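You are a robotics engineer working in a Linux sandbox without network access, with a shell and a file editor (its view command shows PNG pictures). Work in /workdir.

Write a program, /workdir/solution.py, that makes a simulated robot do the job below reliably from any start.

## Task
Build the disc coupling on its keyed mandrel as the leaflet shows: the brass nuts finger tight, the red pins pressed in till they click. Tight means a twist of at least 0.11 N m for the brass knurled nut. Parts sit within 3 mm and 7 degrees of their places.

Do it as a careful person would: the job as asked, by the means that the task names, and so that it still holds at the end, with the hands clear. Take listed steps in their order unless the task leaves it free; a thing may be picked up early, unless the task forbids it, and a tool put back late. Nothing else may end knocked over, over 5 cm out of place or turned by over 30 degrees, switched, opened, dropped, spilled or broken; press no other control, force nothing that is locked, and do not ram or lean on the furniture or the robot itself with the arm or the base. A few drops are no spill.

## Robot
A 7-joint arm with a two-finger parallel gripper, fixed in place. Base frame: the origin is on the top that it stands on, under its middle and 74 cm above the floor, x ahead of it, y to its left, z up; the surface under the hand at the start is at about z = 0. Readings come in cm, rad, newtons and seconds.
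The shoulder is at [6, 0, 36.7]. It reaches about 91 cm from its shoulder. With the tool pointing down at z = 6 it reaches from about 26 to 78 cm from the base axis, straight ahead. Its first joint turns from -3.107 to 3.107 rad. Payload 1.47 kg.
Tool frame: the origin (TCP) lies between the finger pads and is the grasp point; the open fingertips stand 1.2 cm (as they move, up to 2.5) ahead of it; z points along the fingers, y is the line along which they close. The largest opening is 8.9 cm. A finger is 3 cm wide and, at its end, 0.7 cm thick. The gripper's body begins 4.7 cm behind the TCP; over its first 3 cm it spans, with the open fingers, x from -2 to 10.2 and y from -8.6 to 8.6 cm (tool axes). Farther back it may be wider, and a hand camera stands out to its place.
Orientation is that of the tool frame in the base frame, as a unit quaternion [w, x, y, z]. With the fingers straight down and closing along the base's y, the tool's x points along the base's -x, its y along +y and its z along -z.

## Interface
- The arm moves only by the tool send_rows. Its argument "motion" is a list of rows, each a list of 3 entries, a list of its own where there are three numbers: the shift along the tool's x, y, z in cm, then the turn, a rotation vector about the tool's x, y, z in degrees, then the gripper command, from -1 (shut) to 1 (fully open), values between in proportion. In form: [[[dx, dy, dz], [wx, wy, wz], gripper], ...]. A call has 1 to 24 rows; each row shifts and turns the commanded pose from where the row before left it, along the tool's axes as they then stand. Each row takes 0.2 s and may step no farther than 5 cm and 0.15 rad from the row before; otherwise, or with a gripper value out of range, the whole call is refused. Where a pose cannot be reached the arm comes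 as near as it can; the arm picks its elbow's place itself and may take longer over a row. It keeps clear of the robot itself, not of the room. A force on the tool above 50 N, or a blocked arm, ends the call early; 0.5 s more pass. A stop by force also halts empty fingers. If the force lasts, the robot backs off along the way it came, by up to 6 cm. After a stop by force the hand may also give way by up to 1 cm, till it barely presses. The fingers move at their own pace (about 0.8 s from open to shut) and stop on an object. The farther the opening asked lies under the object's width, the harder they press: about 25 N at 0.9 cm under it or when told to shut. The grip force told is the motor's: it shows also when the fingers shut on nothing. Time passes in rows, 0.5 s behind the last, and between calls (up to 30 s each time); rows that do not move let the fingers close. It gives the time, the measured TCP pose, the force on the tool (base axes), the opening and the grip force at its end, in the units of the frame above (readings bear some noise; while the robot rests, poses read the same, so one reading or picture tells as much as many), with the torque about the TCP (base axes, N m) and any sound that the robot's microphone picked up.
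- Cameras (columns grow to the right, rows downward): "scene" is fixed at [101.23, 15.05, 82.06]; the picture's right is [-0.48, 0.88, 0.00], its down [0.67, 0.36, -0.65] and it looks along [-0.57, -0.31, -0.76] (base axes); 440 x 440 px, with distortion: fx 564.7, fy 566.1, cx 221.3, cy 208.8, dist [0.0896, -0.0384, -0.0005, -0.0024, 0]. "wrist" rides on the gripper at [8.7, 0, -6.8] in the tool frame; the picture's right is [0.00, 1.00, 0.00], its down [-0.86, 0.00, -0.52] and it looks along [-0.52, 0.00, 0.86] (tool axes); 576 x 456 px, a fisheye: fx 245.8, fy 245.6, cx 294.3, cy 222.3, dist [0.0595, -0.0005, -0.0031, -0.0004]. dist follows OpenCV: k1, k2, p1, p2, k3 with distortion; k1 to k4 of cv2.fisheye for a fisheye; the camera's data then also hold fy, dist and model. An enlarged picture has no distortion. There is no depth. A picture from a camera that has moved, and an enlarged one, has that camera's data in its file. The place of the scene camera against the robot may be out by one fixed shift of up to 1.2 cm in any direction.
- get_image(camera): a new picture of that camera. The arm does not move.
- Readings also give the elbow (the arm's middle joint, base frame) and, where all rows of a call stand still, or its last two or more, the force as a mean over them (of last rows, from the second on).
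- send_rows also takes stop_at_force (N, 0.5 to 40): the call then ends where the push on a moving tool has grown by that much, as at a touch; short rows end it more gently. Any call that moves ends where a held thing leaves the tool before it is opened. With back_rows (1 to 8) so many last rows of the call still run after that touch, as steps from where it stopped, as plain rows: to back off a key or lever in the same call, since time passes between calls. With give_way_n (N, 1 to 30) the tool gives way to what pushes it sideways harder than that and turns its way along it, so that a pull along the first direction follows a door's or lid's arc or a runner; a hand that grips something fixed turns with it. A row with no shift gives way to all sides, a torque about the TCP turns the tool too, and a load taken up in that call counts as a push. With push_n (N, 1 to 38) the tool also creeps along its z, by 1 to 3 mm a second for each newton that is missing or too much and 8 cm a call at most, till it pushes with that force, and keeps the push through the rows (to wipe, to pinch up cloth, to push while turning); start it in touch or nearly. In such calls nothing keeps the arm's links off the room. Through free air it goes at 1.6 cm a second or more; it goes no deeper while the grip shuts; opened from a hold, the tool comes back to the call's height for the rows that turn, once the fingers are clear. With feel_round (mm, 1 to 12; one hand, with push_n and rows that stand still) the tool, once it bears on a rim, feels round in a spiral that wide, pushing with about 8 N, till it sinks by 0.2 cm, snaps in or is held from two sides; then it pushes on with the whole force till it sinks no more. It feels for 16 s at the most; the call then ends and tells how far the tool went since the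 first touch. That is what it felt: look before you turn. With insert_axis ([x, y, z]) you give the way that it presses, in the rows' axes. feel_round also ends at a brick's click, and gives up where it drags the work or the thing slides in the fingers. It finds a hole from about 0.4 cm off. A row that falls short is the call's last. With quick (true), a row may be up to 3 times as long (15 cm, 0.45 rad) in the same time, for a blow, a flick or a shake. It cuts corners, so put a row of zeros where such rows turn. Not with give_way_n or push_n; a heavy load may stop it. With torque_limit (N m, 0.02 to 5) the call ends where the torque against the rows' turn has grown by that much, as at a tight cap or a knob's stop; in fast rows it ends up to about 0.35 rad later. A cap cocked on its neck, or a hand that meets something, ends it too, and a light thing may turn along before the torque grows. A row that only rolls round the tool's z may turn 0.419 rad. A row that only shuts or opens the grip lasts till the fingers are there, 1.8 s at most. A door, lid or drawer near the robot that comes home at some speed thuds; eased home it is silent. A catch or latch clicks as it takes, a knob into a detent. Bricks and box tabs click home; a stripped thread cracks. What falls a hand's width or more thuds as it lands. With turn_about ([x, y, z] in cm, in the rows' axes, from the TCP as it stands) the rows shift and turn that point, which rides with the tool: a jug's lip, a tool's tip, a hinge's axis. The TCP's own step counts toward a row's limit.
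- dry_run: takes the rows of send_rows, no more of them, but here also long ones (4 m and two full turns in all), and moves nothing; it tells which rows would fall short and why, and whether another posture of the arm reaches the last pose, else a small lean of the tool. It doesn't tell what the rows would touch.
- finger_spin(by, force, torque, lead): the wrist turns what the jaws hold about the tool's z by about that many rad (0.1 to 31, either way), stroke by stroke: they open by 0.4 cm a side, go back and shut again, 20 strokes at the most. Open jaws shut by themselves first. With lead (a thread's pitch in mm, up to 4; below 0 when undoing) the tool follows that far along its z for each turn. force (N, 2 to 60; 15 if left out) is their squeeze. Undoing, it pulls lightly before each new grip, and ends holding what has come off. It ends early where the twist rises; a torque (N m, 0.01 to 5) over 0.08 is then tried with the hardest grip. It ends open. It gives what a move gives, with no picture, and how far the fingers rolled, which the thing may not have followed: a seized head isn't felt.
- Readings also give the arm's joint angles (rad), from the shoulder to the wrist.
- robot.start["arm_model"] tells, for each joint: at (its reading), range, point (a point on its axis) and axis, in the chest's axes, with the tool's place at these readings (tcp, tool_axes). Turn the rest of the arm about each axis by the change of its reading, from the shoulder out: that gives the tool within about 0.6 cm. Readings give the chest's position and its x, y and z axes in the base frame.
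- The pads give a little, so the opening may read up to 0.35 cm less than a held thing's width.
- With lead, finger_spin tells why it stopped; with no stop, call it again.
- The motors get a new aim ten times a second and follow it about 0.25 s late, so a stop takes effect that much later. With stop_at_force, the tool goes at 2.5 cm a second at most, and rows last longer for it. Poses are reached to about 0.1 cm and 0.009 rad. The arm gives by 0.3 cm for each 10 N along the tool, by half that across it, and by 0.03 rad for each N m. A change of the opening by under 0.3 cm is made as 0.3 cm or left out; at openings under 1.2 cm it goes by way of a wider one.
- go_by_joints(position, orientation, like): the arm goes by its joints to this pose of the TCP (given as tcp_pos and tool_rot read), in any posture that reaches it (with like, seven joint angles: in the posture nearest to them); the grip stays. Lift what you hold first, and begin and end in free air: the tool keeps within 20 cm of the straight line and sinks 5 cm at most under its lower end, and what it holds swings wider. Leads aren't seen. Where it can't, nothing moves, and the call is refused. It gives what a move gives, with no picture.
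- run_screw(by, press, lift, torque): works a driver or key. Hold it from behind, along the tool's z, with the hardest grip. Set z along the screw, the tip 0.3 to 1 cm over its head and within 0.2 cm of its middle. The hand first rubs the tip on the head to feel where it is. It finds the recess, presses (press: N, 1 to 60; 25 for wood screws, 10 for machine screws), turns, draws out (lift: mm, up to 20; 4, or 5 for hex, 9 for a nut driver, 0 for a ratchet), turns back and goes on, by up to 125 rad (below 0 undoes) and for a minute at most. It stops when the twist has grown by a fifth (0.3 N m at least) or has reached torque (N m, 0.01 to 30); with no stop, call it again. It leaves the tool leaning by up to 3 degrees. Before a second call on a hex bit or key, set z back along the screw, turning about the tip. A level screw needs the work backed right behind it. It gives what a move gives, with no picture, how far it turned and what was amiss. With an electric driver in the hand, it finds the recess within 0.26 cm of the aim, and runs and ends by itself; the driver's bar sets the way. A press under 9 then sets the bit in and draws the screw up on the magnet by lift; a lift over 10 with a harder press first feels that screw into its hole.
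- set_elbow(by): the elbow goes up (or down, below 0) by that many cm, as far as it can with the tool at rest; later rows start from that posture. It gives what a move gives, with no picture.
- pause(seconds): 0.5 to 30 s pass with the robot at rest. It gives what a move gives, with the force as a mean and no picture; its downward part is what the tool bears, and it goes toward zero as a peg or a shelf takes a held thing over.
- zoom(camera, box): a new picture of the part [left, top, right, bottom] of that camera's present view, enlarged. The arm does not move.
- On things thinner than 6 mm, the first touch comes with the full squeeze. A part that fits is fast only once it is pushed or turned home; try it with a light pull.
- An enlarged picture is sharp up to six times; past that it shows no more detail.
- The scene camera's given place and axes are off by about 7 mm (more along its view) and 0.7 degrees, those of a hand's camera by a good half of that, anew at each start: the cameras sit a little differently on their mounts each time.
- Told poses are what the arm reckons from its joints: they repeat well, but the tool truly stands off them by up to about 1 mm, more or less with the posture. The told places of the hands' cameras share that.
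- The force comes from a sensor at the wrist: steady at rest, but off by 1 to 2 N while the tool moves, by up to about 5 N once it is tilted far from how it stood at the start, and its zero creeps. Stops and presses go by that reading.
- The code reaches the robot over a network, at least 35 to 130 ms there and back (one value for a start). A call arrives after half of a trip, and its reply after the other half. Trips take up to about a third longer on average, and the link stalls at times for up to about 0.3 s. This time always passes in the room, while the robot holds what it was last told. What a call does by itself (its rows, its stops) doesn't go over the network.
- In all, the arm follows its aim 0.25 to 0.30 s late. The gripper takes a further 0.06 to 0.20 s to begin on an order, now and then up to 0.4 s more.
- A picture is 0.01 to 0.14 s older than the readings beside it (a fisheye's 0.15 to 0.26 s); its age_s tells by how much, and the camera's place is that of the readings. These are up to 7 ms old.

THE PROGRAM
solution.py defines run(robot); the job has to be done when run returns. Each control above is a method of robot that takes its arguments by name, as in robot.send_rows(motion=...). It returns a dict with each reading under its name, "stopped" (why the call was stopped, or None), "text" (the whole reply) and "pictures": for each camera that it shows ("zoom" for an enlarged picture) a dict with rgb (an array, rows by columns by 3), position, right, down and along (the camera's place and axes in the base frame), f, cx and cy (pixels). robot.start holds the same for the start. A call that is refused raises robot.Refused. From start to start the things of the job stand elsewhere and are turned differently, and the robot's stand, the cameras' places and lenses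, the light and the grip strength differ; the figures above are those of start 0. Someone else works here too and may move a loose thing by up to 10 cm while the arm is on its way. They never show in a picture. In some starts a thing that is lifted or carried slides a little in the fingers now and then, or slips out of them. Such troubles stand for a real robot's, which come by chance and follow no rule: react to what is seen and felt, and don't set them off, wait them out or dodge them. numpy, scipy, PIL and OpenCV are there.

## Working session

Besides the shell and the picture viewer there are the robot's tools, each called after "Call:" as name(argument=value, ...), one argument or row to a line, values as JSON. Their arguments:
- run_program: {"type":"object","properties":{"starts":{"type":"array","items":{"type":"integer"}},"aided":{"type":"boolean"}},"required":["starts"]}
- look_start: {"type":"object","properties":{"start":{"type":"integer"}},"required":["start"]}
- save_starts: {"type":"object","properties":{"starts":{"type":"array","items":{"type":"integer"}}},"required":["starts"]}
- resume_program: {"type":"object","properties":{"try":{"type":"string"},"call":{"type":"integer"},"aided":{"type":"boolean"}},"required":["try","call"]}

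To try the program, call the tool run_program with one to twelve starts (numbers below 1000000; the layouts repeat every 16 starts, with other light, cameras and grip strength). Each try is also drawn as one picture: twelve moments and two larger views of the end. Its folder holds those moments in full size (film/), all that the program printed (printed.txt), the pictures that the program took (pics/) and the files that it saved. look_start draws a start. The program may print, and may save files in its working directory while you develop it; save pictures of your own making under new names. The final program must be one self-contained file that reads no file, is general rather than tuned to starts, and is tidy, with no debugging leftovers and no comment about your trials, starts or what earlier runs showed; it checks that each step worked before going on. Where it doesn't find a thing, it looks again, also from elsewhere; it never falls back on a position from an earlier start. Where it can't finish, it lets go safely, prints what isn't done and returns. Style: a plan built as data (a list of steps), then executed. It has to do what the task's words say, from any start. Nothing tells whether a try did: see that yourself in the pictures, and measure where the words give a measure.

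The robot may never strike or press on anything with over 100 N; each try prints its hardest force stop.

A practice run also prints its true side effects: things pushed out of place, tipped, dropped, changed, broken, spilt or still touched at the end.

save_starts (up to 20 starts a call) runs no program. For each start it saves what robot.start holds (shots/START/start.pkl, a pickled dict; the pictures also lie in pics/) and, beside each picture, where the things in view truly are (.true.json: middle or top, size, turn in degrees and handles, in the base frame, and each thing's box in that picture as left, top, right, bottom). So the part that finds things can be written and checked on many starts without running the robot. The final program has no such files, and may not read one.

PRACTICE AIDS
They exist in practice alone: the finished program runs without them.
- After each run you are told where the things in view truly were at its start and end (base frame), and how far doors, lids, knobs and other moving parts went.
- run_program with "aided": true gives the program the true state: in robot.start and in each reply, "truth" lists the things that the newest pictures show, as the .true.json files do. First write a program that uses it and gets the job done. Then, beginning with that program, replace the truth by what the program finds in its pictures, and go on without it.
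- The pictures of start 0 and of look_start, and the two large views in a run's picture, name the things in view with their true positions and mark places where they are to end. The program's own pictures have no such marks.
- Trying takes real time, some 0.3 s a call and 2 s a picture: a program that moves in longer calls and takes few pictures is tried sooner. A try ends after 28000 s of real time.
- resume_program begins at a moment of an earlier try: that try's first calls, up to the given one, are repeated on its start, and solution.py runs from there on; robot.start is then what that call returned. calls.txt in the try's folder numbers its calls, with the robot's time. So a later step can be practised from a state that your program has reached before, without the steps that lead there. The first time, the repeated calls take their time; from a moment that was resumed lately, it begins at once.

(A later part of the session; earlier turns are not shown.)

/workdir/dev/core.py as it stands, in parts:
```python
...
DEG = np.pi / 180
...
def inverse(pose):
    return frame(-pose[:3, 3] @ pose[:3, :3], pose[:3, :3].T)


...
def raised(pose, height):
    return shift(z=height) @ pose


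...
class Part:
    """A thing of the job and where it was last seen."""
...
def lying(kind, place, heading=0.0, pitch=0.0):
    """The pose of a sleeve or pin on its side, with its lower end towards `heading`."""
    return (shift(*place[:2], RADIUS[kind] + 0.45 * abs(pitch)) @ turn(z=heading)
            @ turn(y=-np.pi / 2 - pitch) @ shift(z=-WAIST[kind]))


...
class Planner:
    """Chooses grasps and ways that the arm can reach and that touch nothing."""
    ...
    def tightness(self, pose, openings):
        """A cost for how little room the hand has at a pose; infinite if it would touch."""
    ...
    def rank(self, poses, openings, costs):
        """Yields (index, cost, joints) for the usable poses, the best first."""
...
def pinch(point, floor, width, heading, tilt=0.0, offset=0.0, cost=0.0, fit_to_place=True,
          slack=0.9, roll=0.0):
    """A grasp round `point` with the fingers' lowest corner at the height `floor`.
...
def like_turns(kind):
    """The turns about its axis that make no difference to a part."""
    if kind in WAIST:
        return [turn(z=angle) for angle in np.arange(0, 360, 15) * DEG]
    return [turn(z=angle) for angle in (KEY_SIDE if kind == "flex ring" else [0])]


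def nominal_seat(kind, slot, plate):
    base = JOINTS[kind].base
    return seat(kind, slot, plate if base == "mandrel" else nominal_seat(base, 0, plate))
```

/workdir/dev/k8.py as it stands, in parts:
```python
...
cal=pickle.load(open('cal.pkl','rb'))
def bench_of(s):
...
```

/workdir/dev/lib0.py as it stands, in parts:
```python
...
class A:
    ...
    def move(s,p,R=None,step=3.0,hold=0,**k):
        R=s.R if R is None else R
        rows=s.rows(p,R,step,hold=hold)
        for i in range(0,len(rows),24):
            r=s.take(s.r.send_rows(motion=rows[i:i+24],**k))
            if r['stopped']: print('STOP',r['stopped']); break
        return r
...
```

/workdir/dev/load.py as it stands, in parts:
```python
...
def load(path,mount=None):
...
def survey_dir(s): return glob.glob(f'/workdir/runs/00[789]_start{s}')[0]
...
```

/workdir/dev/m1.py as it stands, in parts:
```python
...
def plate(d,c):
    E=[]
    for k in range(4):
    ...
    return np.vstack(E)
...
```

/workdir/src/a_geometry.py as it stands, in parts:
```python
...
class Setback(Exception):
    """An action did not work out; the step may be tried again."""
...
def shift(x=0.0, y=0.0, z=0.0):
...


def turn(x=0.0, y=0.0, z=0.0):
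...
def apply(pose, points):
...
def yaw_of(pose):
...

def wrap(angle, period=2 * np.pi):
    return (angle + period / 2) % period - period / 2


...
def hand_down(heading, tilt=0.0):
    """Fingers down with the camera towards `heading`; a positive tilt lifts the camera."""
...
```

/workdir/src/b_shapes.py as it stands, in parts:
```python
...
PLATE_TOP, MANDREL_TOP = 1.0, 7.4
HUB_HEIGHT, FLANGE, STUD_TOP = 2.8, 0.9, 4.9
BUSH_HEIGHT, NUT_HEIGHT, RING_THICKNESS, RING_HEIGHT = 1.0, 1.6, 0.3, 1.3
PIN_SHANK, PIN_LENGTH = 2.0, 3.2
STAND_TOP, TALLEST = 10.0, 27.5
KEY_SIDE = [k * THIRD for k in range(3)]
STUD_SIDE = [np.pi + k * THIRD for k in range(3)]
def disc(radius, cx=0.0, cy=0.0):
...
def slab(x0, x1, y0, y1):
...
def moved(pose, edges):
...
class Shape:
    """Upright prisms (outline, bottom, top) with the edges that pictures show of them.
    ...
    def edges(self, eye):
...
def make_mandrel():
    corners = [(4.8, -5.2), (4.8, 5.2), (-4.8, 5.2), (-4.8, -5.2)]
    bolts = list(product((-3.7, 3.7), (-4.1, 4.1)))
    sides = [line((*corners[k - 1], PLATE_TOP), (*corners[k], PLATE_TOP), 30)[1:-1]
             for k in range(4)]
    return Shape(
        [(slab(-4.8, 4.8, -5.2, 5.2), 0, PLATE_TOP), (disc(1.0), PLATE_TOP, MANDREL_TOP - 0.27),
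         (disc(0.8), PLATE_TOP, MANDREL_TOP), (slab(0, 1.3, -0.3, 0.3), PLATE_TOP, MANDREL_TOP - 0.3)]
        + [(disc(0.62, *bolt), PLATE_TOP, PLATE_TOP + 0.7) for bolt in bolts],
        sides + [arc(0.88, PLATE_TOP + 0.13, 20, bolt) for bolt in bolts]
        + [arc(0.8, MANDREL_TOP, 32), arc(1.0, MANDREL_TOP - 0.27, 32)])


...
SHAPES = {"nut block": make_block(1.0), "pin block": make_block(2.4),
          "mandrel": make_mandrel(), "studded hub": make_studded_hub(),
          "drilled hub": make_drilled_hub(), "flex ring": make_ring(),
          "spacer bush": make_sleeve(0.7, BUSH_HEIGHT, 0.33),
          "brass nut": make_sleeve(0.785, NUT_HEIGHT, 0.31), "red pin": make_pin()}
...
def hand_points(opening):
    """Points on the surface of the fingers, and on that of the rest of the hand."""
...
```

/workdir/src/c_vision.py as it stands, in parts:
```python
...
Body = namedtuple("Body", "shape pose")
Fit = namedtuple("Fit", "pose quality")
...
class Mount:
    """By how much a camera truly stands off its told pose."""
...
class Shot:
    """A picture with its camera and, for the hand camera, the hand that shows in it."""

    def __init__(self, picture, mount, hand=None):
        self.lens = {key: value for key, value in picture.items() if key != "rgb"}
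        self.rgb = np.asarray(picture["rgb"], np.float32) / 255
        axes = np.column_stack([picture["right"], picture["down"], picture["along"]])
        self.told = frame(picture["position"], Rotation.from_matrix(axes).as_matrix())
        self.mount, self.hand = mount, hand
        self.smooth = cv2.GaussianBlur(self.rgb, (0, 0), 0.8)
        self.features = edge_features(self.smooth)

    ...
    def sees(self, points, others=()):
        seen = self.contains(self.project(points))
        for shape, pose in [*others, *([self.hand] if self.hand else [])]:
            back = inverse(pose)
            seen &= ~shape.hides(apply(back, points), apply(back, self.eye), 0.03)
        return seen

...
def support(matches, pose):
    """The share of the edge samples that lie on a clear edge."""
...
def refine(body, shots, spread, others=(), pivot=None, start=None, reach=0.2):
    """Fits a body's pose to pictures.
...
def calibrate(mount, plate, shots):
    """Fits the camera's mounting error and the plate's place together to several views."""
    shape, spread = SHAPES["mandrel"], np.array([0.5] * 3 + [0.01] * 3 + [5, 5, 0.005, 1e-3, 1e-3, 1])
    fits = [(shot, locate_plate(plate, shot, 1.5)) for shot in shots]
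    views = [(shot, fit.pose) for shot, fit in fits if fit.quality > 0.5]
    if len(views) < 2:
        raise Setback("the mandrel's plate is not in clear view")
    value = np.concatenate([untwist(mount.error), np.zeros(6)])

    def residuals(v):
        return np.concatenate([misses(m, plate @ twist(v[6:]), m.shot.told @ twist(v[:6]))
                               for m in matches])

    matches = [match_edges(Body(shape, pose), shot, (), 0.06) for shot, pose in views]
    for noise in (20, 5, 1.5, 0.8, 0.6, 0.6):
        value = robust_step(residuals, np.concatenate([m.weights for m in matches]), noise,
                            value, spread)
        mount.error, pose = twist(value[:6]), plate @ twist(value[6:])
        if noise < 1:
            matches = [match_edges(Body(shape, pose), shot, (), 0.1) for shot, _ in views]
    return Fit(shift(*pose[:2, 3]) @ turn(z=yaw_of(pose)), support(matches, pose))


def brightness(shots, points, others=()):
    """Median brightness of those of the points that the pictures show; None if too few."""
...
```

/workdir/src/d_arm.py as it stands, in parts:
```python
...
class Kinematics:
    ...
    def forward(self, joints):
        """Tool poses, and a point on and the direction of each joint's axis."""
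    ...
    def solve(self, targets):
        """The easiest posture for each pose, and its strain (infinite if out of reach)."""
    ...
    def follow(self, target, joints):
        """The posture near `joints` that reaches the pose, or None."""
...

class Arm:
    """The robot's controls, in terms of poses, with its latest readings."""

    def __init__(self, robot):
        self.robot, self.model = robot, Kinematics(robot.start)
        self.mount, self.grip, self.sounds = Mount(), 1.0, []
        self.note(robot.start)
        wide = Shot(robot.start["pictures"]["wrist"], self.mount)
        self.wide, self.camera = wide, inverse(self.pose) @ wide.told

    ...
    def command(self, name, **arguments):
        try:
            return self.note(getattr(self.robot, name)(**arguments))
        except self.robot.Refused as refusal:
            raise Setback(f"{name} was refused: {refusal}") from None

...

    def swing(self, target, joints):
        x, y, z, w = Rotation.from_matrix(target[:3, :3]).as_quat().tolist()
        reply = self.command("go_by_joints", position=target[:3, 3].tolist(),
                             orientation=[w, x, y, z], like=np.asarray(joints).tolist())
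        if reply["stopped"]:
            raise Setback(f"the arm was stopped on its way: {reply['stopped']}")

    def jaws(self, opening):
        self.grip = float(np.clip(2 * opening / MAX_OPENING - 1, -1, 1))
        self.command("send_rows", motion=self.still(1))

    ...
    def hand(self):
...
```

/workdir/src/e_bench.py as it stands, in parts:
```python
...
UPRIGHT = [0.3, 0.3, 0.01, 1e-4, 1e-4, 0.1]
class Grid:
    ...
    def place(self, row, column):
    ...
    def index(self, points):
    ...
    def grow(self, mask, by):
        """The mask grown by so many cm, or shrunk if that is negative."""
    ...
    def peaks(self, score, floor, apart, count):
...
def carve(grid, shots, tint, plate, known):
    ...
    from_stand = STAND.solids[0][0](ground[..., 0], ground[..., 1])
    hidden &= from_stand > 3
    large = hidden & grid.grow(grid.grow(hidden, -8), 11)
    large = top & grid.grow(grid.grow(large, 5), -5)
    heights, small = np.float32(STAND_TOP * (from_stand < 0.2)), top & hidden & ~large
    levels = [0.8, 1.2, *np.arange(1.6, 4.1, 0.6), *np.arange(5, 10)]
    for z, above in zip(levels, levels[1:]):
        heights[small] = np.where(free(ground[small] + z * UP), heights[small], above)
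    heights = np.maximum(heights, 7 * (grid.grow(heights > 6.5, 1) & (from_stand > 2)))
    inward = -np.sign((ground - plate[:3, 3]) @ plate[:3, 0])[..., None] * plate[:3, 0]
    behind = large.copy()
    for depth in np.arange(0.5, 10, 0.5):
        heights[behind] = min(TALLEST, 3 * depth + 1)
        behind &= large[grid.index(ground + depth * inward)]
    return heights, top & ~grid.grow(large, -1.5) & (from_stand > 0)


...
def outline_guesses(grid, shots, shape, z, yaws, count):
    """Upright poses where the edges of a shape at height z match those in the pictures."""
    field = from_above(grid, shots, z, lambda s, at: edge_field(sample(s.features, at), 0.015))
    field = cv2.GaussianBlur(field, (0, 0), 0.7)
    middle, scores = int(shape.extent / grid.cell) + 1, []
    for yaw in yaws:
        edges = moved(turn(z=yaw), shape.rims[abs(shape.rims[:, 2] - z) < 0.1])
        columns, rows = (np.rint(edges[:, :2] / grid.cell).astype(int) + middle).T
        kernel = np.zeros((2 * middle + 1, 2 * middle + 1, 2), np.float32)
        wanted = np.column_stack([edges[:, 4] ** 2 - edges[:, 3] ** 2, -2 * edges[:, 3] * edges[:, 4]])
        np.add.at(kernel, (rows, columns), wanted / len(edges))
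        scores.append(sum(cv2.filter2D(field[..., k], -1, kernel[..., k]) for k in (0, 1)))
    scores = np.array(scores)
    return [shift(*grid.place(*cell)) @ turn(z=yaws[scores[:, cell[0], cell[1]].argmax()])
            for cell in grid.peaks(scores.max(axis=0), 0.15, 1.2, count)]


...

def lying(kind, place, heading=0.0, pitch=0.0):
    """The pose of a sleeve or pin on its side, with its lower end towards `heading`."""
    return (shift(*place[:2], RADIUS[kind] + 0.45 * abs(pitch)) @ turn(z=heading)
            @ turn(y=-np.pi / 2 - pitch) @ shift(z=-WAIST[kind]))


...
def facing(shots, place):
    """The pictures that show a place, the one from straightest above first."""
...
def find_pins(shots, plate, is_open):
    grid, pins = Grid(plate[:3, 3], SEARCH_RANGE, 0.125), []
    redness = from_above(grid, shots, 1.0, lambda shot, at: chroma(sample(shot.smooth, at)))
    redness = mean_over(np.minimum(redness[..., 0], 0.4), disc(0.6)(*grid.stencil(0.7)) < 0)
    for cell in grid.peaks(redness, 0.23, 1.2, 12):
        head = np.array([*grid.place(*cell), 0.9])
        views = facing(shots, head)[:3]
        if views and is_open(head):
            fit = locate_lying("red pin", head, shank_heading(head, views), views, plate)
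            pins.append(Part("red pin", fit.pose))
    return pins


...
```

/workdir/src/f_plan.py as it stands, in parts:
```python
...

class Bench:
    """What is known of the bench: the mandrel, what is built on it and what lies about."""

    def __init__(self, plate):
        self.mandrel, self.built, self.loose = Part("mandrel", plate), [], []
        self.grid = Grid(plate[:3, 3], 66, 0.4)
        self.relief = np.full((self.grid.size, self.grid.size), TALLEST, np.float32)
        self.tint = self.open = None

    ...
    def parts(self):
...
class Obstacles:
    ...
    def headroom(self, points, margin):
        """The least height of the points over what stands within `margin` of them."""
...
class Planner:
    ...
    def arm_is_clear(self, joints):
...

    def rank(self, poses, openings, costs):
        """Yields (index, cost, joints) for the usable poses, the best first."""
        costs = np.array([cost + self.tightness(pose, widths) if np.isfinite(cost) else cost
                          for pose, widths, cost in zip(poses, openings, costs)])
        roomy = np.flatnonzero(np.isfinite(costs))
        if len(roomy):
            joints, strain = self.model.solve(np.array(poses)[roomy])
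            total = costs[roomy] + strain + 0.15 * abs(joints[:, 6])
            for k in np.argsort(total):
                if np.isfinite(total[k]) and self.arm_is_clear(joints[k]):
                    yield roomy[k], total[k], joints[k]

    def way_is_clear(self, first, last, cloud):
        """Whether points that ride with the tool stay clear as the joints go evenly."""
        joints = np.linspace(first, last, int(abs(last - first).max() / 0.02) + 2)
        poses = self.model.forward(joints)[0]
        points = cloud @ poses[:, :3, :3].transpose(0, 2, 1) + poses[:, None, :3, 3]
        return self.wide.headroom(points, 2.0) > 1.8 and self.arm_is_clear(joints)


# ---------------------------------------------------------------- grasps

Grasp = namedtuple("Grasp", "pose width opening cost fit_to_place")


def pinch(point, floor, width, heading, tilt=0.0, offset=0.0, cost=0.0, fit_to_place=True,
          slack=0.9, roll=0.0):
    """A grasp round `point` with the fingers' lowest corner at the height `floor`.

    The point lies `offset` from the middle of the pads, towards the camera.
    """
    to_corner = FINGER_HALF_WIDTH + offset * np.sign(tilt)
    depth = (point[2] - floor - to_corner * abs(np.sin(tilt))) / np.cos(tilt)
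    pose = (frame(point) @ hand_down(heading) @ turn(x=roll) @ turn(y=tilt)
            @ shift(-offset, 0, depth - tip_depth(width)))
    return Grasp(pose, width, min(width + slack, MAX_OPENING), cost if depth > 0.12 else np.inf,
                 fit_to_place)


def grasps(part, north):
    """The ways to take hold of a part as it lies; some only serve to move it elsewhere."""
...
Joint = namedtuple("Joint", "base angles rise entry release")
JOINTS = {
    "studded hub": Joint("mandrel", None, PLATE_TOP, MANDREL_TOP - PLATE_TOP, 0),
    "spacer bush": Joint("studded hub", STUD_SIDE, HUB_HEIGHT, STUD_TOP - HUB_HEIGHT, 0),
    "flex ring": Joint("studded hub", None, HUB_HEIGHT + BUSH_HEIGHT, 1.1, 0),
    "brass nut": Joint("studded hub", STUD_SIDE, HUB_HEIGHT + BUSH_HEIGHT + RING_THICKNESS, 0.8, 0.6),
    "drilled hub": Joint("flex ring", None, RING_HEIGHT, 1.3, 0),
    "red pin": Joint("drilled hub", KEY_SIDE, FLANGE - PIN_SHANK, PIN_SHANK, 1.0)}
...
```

```bash
cd /workdir/dev && cat > k12.py <<'E'
from k8 import *
def chk(s):
    b,K=bench_of(s); plate=b.mandrel.pose
    for kind,n in (('studded hub',1),('spacer bush',3),('flex ring',1),('brass nut',3),('drilled hub',1),('red pin',3)):
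        for slot in range(n): b.built.append(Part(kind,nominal_seat(kind,slot,plate)))
    pin=Part('red pin',lying('red pin',(40,0))); out=[]
    for slot in range(3):
        P=Planner(K,b,[p for p in b.parts if p is not b.built[9+slot] and (p not in b.loose or 'block' in p.kind)]); o=[]
        for tilt in (40,50,60):
            g=pinch(pin.middle,.15,1.4,0,tilt*DEG,-1.1)
            T=[raised(nominal_seat('red pin',slot,plate),1.0)@r@inverse(pin.pose)@g.pose for r in like_turns('red pin')]
            R=list(P.rank(T,[(1.4,2.0)]*len(T),[0]*len(T)))
            o.append(f"{len(R)}:{R[0][1]:.1f}" if R else '-')
            if s==0 and slot==0: print(tilt,[P.tightness(t,(1.4,2.0)) for t in T])
        out.append(' '.join(o))
    return f'{s} r{np.hypot(plate[0,3]-6,plate[1,3]):.0f} '+' | '.join(out)
from multiprocessing import Pool
cv2.setNumThreads(1)
for l in Pool(2).imap(chk,range(16)): print(l)
E
python k12.py
```

```text
40 [inf, inf, inf, inf, inf, inf, inf, inf, inf, inf, inf, inf, inf, inf, inf, inf, inf, inf, inf, inf, inf, inf, inf, inf]
50 [0.7, 0.7, 0.7, 0.7, inf, inf, inf, inf, inf, inf, inf, inf, inf, inf, inf, inf, inf, inf, inf, inf, inf, 2.0, 0.7, 0.7]
60 [0.0, 0.0, 0.0, 0.7, inf, inf, inf, inf, inf, inf, inf, inf, inf, inf, inf, inf, inf, inf, inf, inf, inf, 0.7, 0.7, 0.0]
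0 r44 - 7:1.0 7:0.4 | - 7:1.1 7:0.4 | - 7:0.7 7:0.0
1 r47 - 7:1.0 7:0.3 | - 7:1.1 7:0.4 | - 8:0.7 8:0.0
2 r39 - 7:0.9 7:0.2 | - 7:1.3 7:0.6 | - 8:0.7 8:0.0
3 r40 - 7:0.8 7:0.1 | - 7:1.3 7:0.7 | - 7:0.7 7:0.0
4 r43 - 7:0.8 7:0.2 | - 7:1.3 7:0.6 | - 7:0.7 7:0.0
5 r41 - 8:0.8 8:0.1 | - 7:1.3 7:0.7 | - 7:0.8 7:0.1
6 r59 - 7:1.1 7:0.3 | - - - | - 7:1.0 7:0.4
7 r44 - 7:0.8 7:0.2 | - 7:1.2 7:0.6 | - 7:0.7 7:0.0
8 r39 - 7:0.8 7:0.1 | - 7:1.5 7:0.8 | - 7:0.8 7:0.1
9 r37 - 7:0.8 7:0.1 | - 7:1.6 7:0.7 | - 7:0.8 7:0.1
10 r39 - 7:0.7 7:0.1 | - 7:1.4 7:0.8 | - 7:0.8 7:0.1
11 r40 - 7:0.8 7:0.1 | - 7:1.4 7:0.7 | - 8:0.7 8:0.0
12 r39 - 7:0.8 7:0.1 | - 7:1.3 7:0.7 | - 7:0.8 7:0.1
13 r39 - 7:0.9 7:0.2 | - 6:1.4 7:0.6 | - 6:0.7 8:0.0
14 r44 - 7:0.8 7:0.2 | - 7:1.3 7:0.6 | - 7:0.7 7:0.0
15 r50 - 7:1.0 7:0.3 | - 5:0.8 7:0.0 | - 7:1.2 7:0.4
```

```bash
cd /workdir && python - <<'E'
p='src/c_vision.py'; s=open(p).read()
s=s.replace('''    """A picture with its camera and, for the hand camera, the hand that shows in it."""

    def __init__(self, picture, mount, hand=None):''','''    """A picture with its camera and the bodies that block its view, such as the hand."""

    def __init__(self, picture, mount, hand=None):''')
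s=s.replace("        self.mount, self.hand = mount, hand\n","        self.mount, self.hand, self.blockers = mount, hand, [hand] if hand else []\n")
s=s.replace("[*others, *([self.hand] if self.hand else [])]","[*others, *self.blockers]")
s=s.replace('''    shape, spread = SHAPES["mandrel"], np.array([0.5] * 3 + [0.01] * 3 + [5, 5, 0.005, 1e-3, 1e-3, 1])
''','''    shape = SHAPES["mandrel"]
    spread = np.array([0.5] * 3 + [0.01] * 3 + [5, 5, 0.005, 1e-3, 1e-3, 1])
''')
s=s.replace("    return Fit(shift(*pose[:2, 3]) @ turn(z=yaw_of(pose)), support(matches, pose))","    return Fit(levelled(pose), support(matches, pose))")
s=s.rstrip('\n')+'''


def turn_to_key(plate, shots):
    """The plate's pose, of two like ones, that has the black key on its x axis."""
    key = [(1.15, 0, z) for z in np.arange(2, 7, 0.5)]
    post = Body(Shape([(disc(0.95), 0, MANDREL_TOP)]), plate)
    return min((plate, plate @ turn(z=np.pi)),
               key=lambda pose: brightness(shots, apply(pose, key), [post]) or 1)


'''
open(p,'w').write(s)
p='src/a_geometry.py'; s=open(p).read()
s=s.replace('''def wrap(''','''def levelled(pose):
    """The pose stood upright on the bench."""
    return shift(*pose[:2, 3]) @ turn(z=yaw_of(pose))


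def wrap(''')
open(p,'w').write(s)

p='src/d_arm.py'; s=open(p).read()
s=s.replace("        self.mount, self.grip, self.sounds = Mount(), 1.0, []\n","        self.mount, self.grip = Mount(), 1.0\n")
a=s.index('    def swing('); b=s.index('    def jaws(')
s=s[:a]+'''    def swing(self, posture):
        """Goes by the joints, in legs short enough to keep to an even course."""
        legs = int(np.ceil((abs(posture - self.joints) / [*[0.8] * 6, 1.7]).max()))
        postures = np.linspace(self.joints, posture, legs + 1)[1:]
        for pose, joints in zip(self.model.forward(postures)[0], postures):
            x, y, z, w = Rotation.from_matrix(pose[:3, :3]).as_quat().tolist()
            reply = self.command("go_by_joints", position=pose[:3, 3].tolist(),
                                 orientation=[w, x, y, z], like=joints.tolist())
            if reply["stopped"]:
                raise Setback(f"the arm was stopped on its way: {reply['stopped']}")

'''+s[b:]
s=s.replace('''raise Setback(f"{name} was refused: {refusal}") from None''','''raise Refusal(f"{name} was refused: {refusal}") from None''')
s=s.replace('''class Arm:''','''class Refusal(Setback):
    """The robot would not make a move."""


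class Arm:''')
open(p,'w').write(s)

p='src/e_bench.py'; s=open(p).read()
s=s.replace('''    heights = np.maximum(heights, 7 * (grid.grow(heights > 6.5, 1) & (from_stand > 2)))
''','''    heights = np.maximum(heights, 7 * (grid.grow(heights > 6.5, 1) & (from_stand > 2)))
    heights[np.linalg.norm(ground, axis=2) < COLUMN_RADIUS] = COLUMN_TOP
''')
s=s.replace('''def lying(kind''','''def joined(parts):
    """Upright parts as one body, in the frame of the first."""
    def placed(outline, back):
        return lambda x, y: outline(*(row[0] * x + row[1] * y + row[3] for row in back[:2]))

    solids, rims, barrels = [], [], []
    for part in parts:
        local = inverse(parts[0].pose) @ part.pose
        solids += [(placed(outline, inverse(local)), bottom + local[2, 3], top + local[2, 3])
                   for outline, bottom, top in part.shape.solids]
        barrels += [(*apply(local, (x, y, 0))[:2], radius, bottom + local[2, 3], top + local[2, 3])
                    for x, y, radius, bottom, top in part.shape.barrels]
        rims.append(moved(local, part.shape.rims))
    return Body(Shape(solids, rims, barrels), parts[0].pose)


def lying(kind''')
s=s.replace('''        wanted = np.column_stack([edges[:, 4] ** 2 - edges[:, 3] ** 2, -2 * edges[:, 3] * edges[:, 4]])
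''','''        dx, dy = edges[:, 3:5].T
        wanted = np.column_stack([dy ** 2 - dx ** 2, -2 * dx * dy])
''')
s=s.replace('''            pins.append(Part("red pin", fit.pose))''','''            if fit.quality > 0.35:
                pins.append(Part("red pin", fit.pose))''')
open(p,'w').write(s)
p='src/b_shapes.py'; s=open(p).read()
s=s.replace("STAND_TOP, TALLEST = 10.0, 27.5\n","STAND_TOP, COLUMN_RADIUS, COLUMN_TOP, TALLEST = 10.0, 6.5, 42.0, 27.5\n")
s=s.replace('''         (disc(0.8), PLATE_TOP, MANDREL_TOP), (slab(0, 1.3, -0.3, 0.3), PLATE_TOP, MANDREL_TOP - 0.3)]''','''         (disc(0.8), PLATE_TOP, MANDREL_TOP),
         (slab(0, 1.3, -0.3, 0.3), PLATE_TOP, MANDREL_TOP - 0.3)]''')
s=s.replace('''    "drilled hub": Joint("flex ring"''','''    "drilled hub": Joint("flex ring"''')
open(p,'w').write(s)

p='src/f_plan.py'; s=open(p).read()
a=s.index('    def rank('); b=s.index('# ---------------------------------------------------------------- grasps')
s=s[:a]+'''    def rank(self, poses, openings, costs):
        """Yields (index, cost, joints) for the usable poses, the best first."""
        costs = np.array([cost + self.tightness(pose, widths) if np.isfinite(cost) else cost
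                          for pose, widths, cost in zip(poses, openings, costs)])
        roomy = np.flatnonzero(np.isfinite(costs))
        if len(roomy):
            joints, strain = self.model.solve(np.array(poses)[roomy])
            total = costs[roomy] + strain + 0.15 * abs(joints[:, 6])
            for k in np.argsort(total)[:np.isfinite(total).sum()]:
                pose, cloud = poses[roomy[k]], hand_cloud(max(openings[roomy[k]]))
                lifted = raised(pose, self.shortfall(pose, cloud) + 1)
                if self.arm_is_clear(joints[k]) and self.model.follow(lifted, joints[k]) is not None:
                    yield roomy[k], total[k], joints[k]

    def shortfall(self, poses, cloud):
        """By how much points that ride with the tool are too low for travel at these poses."""
        poses = np.reshape(poses, (-1, 4, 4))
        points = cloud @ poses[:, :3, :3].transpose(0, 2, 1) + poses[:, None, :3, 3]
        return max(0.0, 2.2 - self.wide.headroom(points, 2.0), CRUISE - points[..., 2].min())

    def way_is_clear(self, first, last, cloud):
        joints = np.linspace(first, last, int(abs(last - first).max() / 0.02) + 2)
        return (self.shortfall(self.model.forward(joints)[0], cloud) < 0.8
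                and self.arm_is_clear(joints))

    def postures_above(self, joints):
        """Postures to pass through on the way from or to the given one."""
        pose = self.model.forward(joints[None])[0][0]
        bearing = np.arctan2(pose[1, 3], pose[0, 3] - self.model.shoulder[0])
        found = [self.model.follow(raised(pose, height), joints) for height in (5, 12, 22)]
        return [joints, *(posture for posture in found if posture is not None),
                np.array([bearing, *POISE, joints[6]])]

    def routes(self, first, last, cloud):
        """Yields clear ways between two postures, as lists of postures, the shortest first."""
        ways = [np.array([first, out, back, last])
                for out, back in product(self.postures_above(first), self.postures_above(last))]
        for way in sorted(ways, key=lambda w: abs(np.diff(w, axis=0))[:, :6].max(axis=1).sum()):
            if all(self.way_is_clear(*leg, cloud) for leg in zip(way, way[1:])):
                yield [end for begin, end in zip(way, way[1:]) if abs(end - begin).max() > 1e-3]

    def free_spots(self, near):
        """Places on the bare bench with room round them, in easy reach and not far off."""
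        grid = self.bench.grid
        points, bare = grid.points(0)[..., :2], (self.wide.heights < 0.1) & self.bench.open
        room = grid.cell * cv2.distanceTransform(bare.astype(np.uint8), cv2.DIST_L2, 5)
        reach, detour, from_plate = (np.linalg.norm(points - place[:2], axis=2) for place in
                                     (self.model.shoulder, near, self.bench.mandrel.middle))
        score = (20 + np.minimum(room, 8) - 0.04 * detour - 0.15 * abs(from_plate - 16)
                 - 0.3 * np.clip(abs(reach - 48) - 10, 0, None))
        return [grid.place(*cell) for cell in grid.peaks(score * (room > 3.5), 0, 6, 8)]


'''+s[b:]
s=s.replace('''class Bench:''','''CRUISE = 6.5
POISE = (0.12, 0.0, 1.75, 0.0, 1.0)


class Bench:''')
s=s.replace('''    "drilled hub": Joint("flex ring", None, RING_HEIGHT, 1.3, 0),''','''    "drilled hub": Joint("studded hub", None, RING_SEAT + RING_HEIGHT, 1.3, 0),''')
s=s.replace('''Joint("studded hub", None, HUB_HEIGHT + BUSH_HEIGHT, 1.1, 0)''','''Joint("studded hub", None, RING_SEAT, STUD_TOP - RING_SEAT, 0)''')
s=s.replace('''STUD_SIDE, HUB_HEIGHT + BUSH_HEIGHT + RING_THICKNESS, 0.8, 0.6)''','''STUD_SIDE, RING_SEAT + RING_THICKNESS, 0.8, 0.6)''')
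s=s.replace('''JOINTS = {''','''RING_SEAT = HUB_HEIGHT + BUSH_HEIGHT
JOINTS = {''')
s=s.rstrip('\n')+'\n\n\n'
open(p,'w').write(s)
p='src/b_shapes.py'; s=open(p).read()
s=s.rstrip('\n')+'''


def hand_cloud(opening):
    fingers, rest = hand_points(round(opening, 1))
    return np.vstack([fingers[::7], rest])


'''
open(p,'w').write(s)
E
cd dev && python - <<'E'
from k8 import *
b,K=bench_of(0)
for z in (33,36):
  j,st=K.solve([shift(48,0,z)@hand_down(0,15*DEG)]); print(j.round(2),st)
print(K.forward(np.array([[0,*POISE,0]]))[0].round(2))
log,shots,truth,m=load(survey_dir(0))
print([ (n,[k for k in r if k not in('pictures','truth')]) for n,a,r in log[1:3]])
print([r['text'] for n,a,r in log if n=='pause'][0])
print(shots[2].rgb.shape)
for s in range(16):
    log,shots,truth,m=load(survey_dir(s)); m.error=cal[s][1]; w=[z for z in shots[1:13] if z.kind=='zoom']
    if s%2: continue
    b,K=bench_of(s)
    print(s,[round(refine(p.body,facing(w,p.middle)[:3],UPRIGHT,reach=.1).quality,2) for p in b.loose if p.kind=='red pin'],end=' ')
E
```

```text
[[-0.   -0.35 -0.    2.46  0.    0.76 -0.  ]] [2.37243537e-05]
[[-0.   -0.38 -0.    2.4  -0.    0.86 -0.  ]] [2.35319095e-05]
[[[ 9.600e-01 -0.000e+00  2.700e-01  6.365e+01]
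  [-0.000e+00 -1.000e+00  0.000e+00  1.000e-02]
  [ 2.700e-01 -0.000e+00 -9.600e-01  4.072e+01]
  [ 0.000e+00  0.000e+00  0.000e+00  1.000e+00]]]
[('go_by_joints', ['stopped', 'text', 'time_s', 'tcp_pos', 'tool_rot', 'wrist_force', 'wrist_torque', 'opening', 'grasp_force', 'joint angles', 'elbow', 'chest position', 'chest axes']), ('pause', ['stopped', 'text', 'time_s', 'tcp_pos', 'tool_rot', 'wrist_force', 'mean force', 'wrist_torque', 'opening', 'grasp_force', 'joint angles', 'elbow', 'chest position', 'chest axes'])]
time_s: 5.0
tcp_pos: [42.53, -13.58, 31.02]
tool_rot: [0.037, 0.961, -0.175, 0.213]
wrist_force: [0.5, -0.3, 0.3]
mean force: [0.53, -0.2, 0.4]
wrist_torque: [0.04, 0.09, 0.01]
opening: 8.87
grasp_force: 0.0
joint angles: [-0.354, -0.531, -0.002, 2.747, 0.0, 0.49, 0.003]
elbow: [-3.7, 3.59, 64.6]
chest position: [-0.03, 0.0, 36.69]
chest axes: [[1.0, 0.0, 0.0], [0.0, 1.0, 0.0], [0.0, 0.0, 1.0]]
(576, 576, 3)
0 [0.46, 0.56, 0.49] 2 [0.48, 0.49, 0.46] 4 [0.51, 0.63, 0.69] 6 [0.5, 0.5, 0.52] 8 [0.57, 0.55, 0.48] 10 [0.45, 0.55, 0.66] 12 [0.44, 0.5, 0.49] 14 [0.48, 0.64, 0.58] 
```

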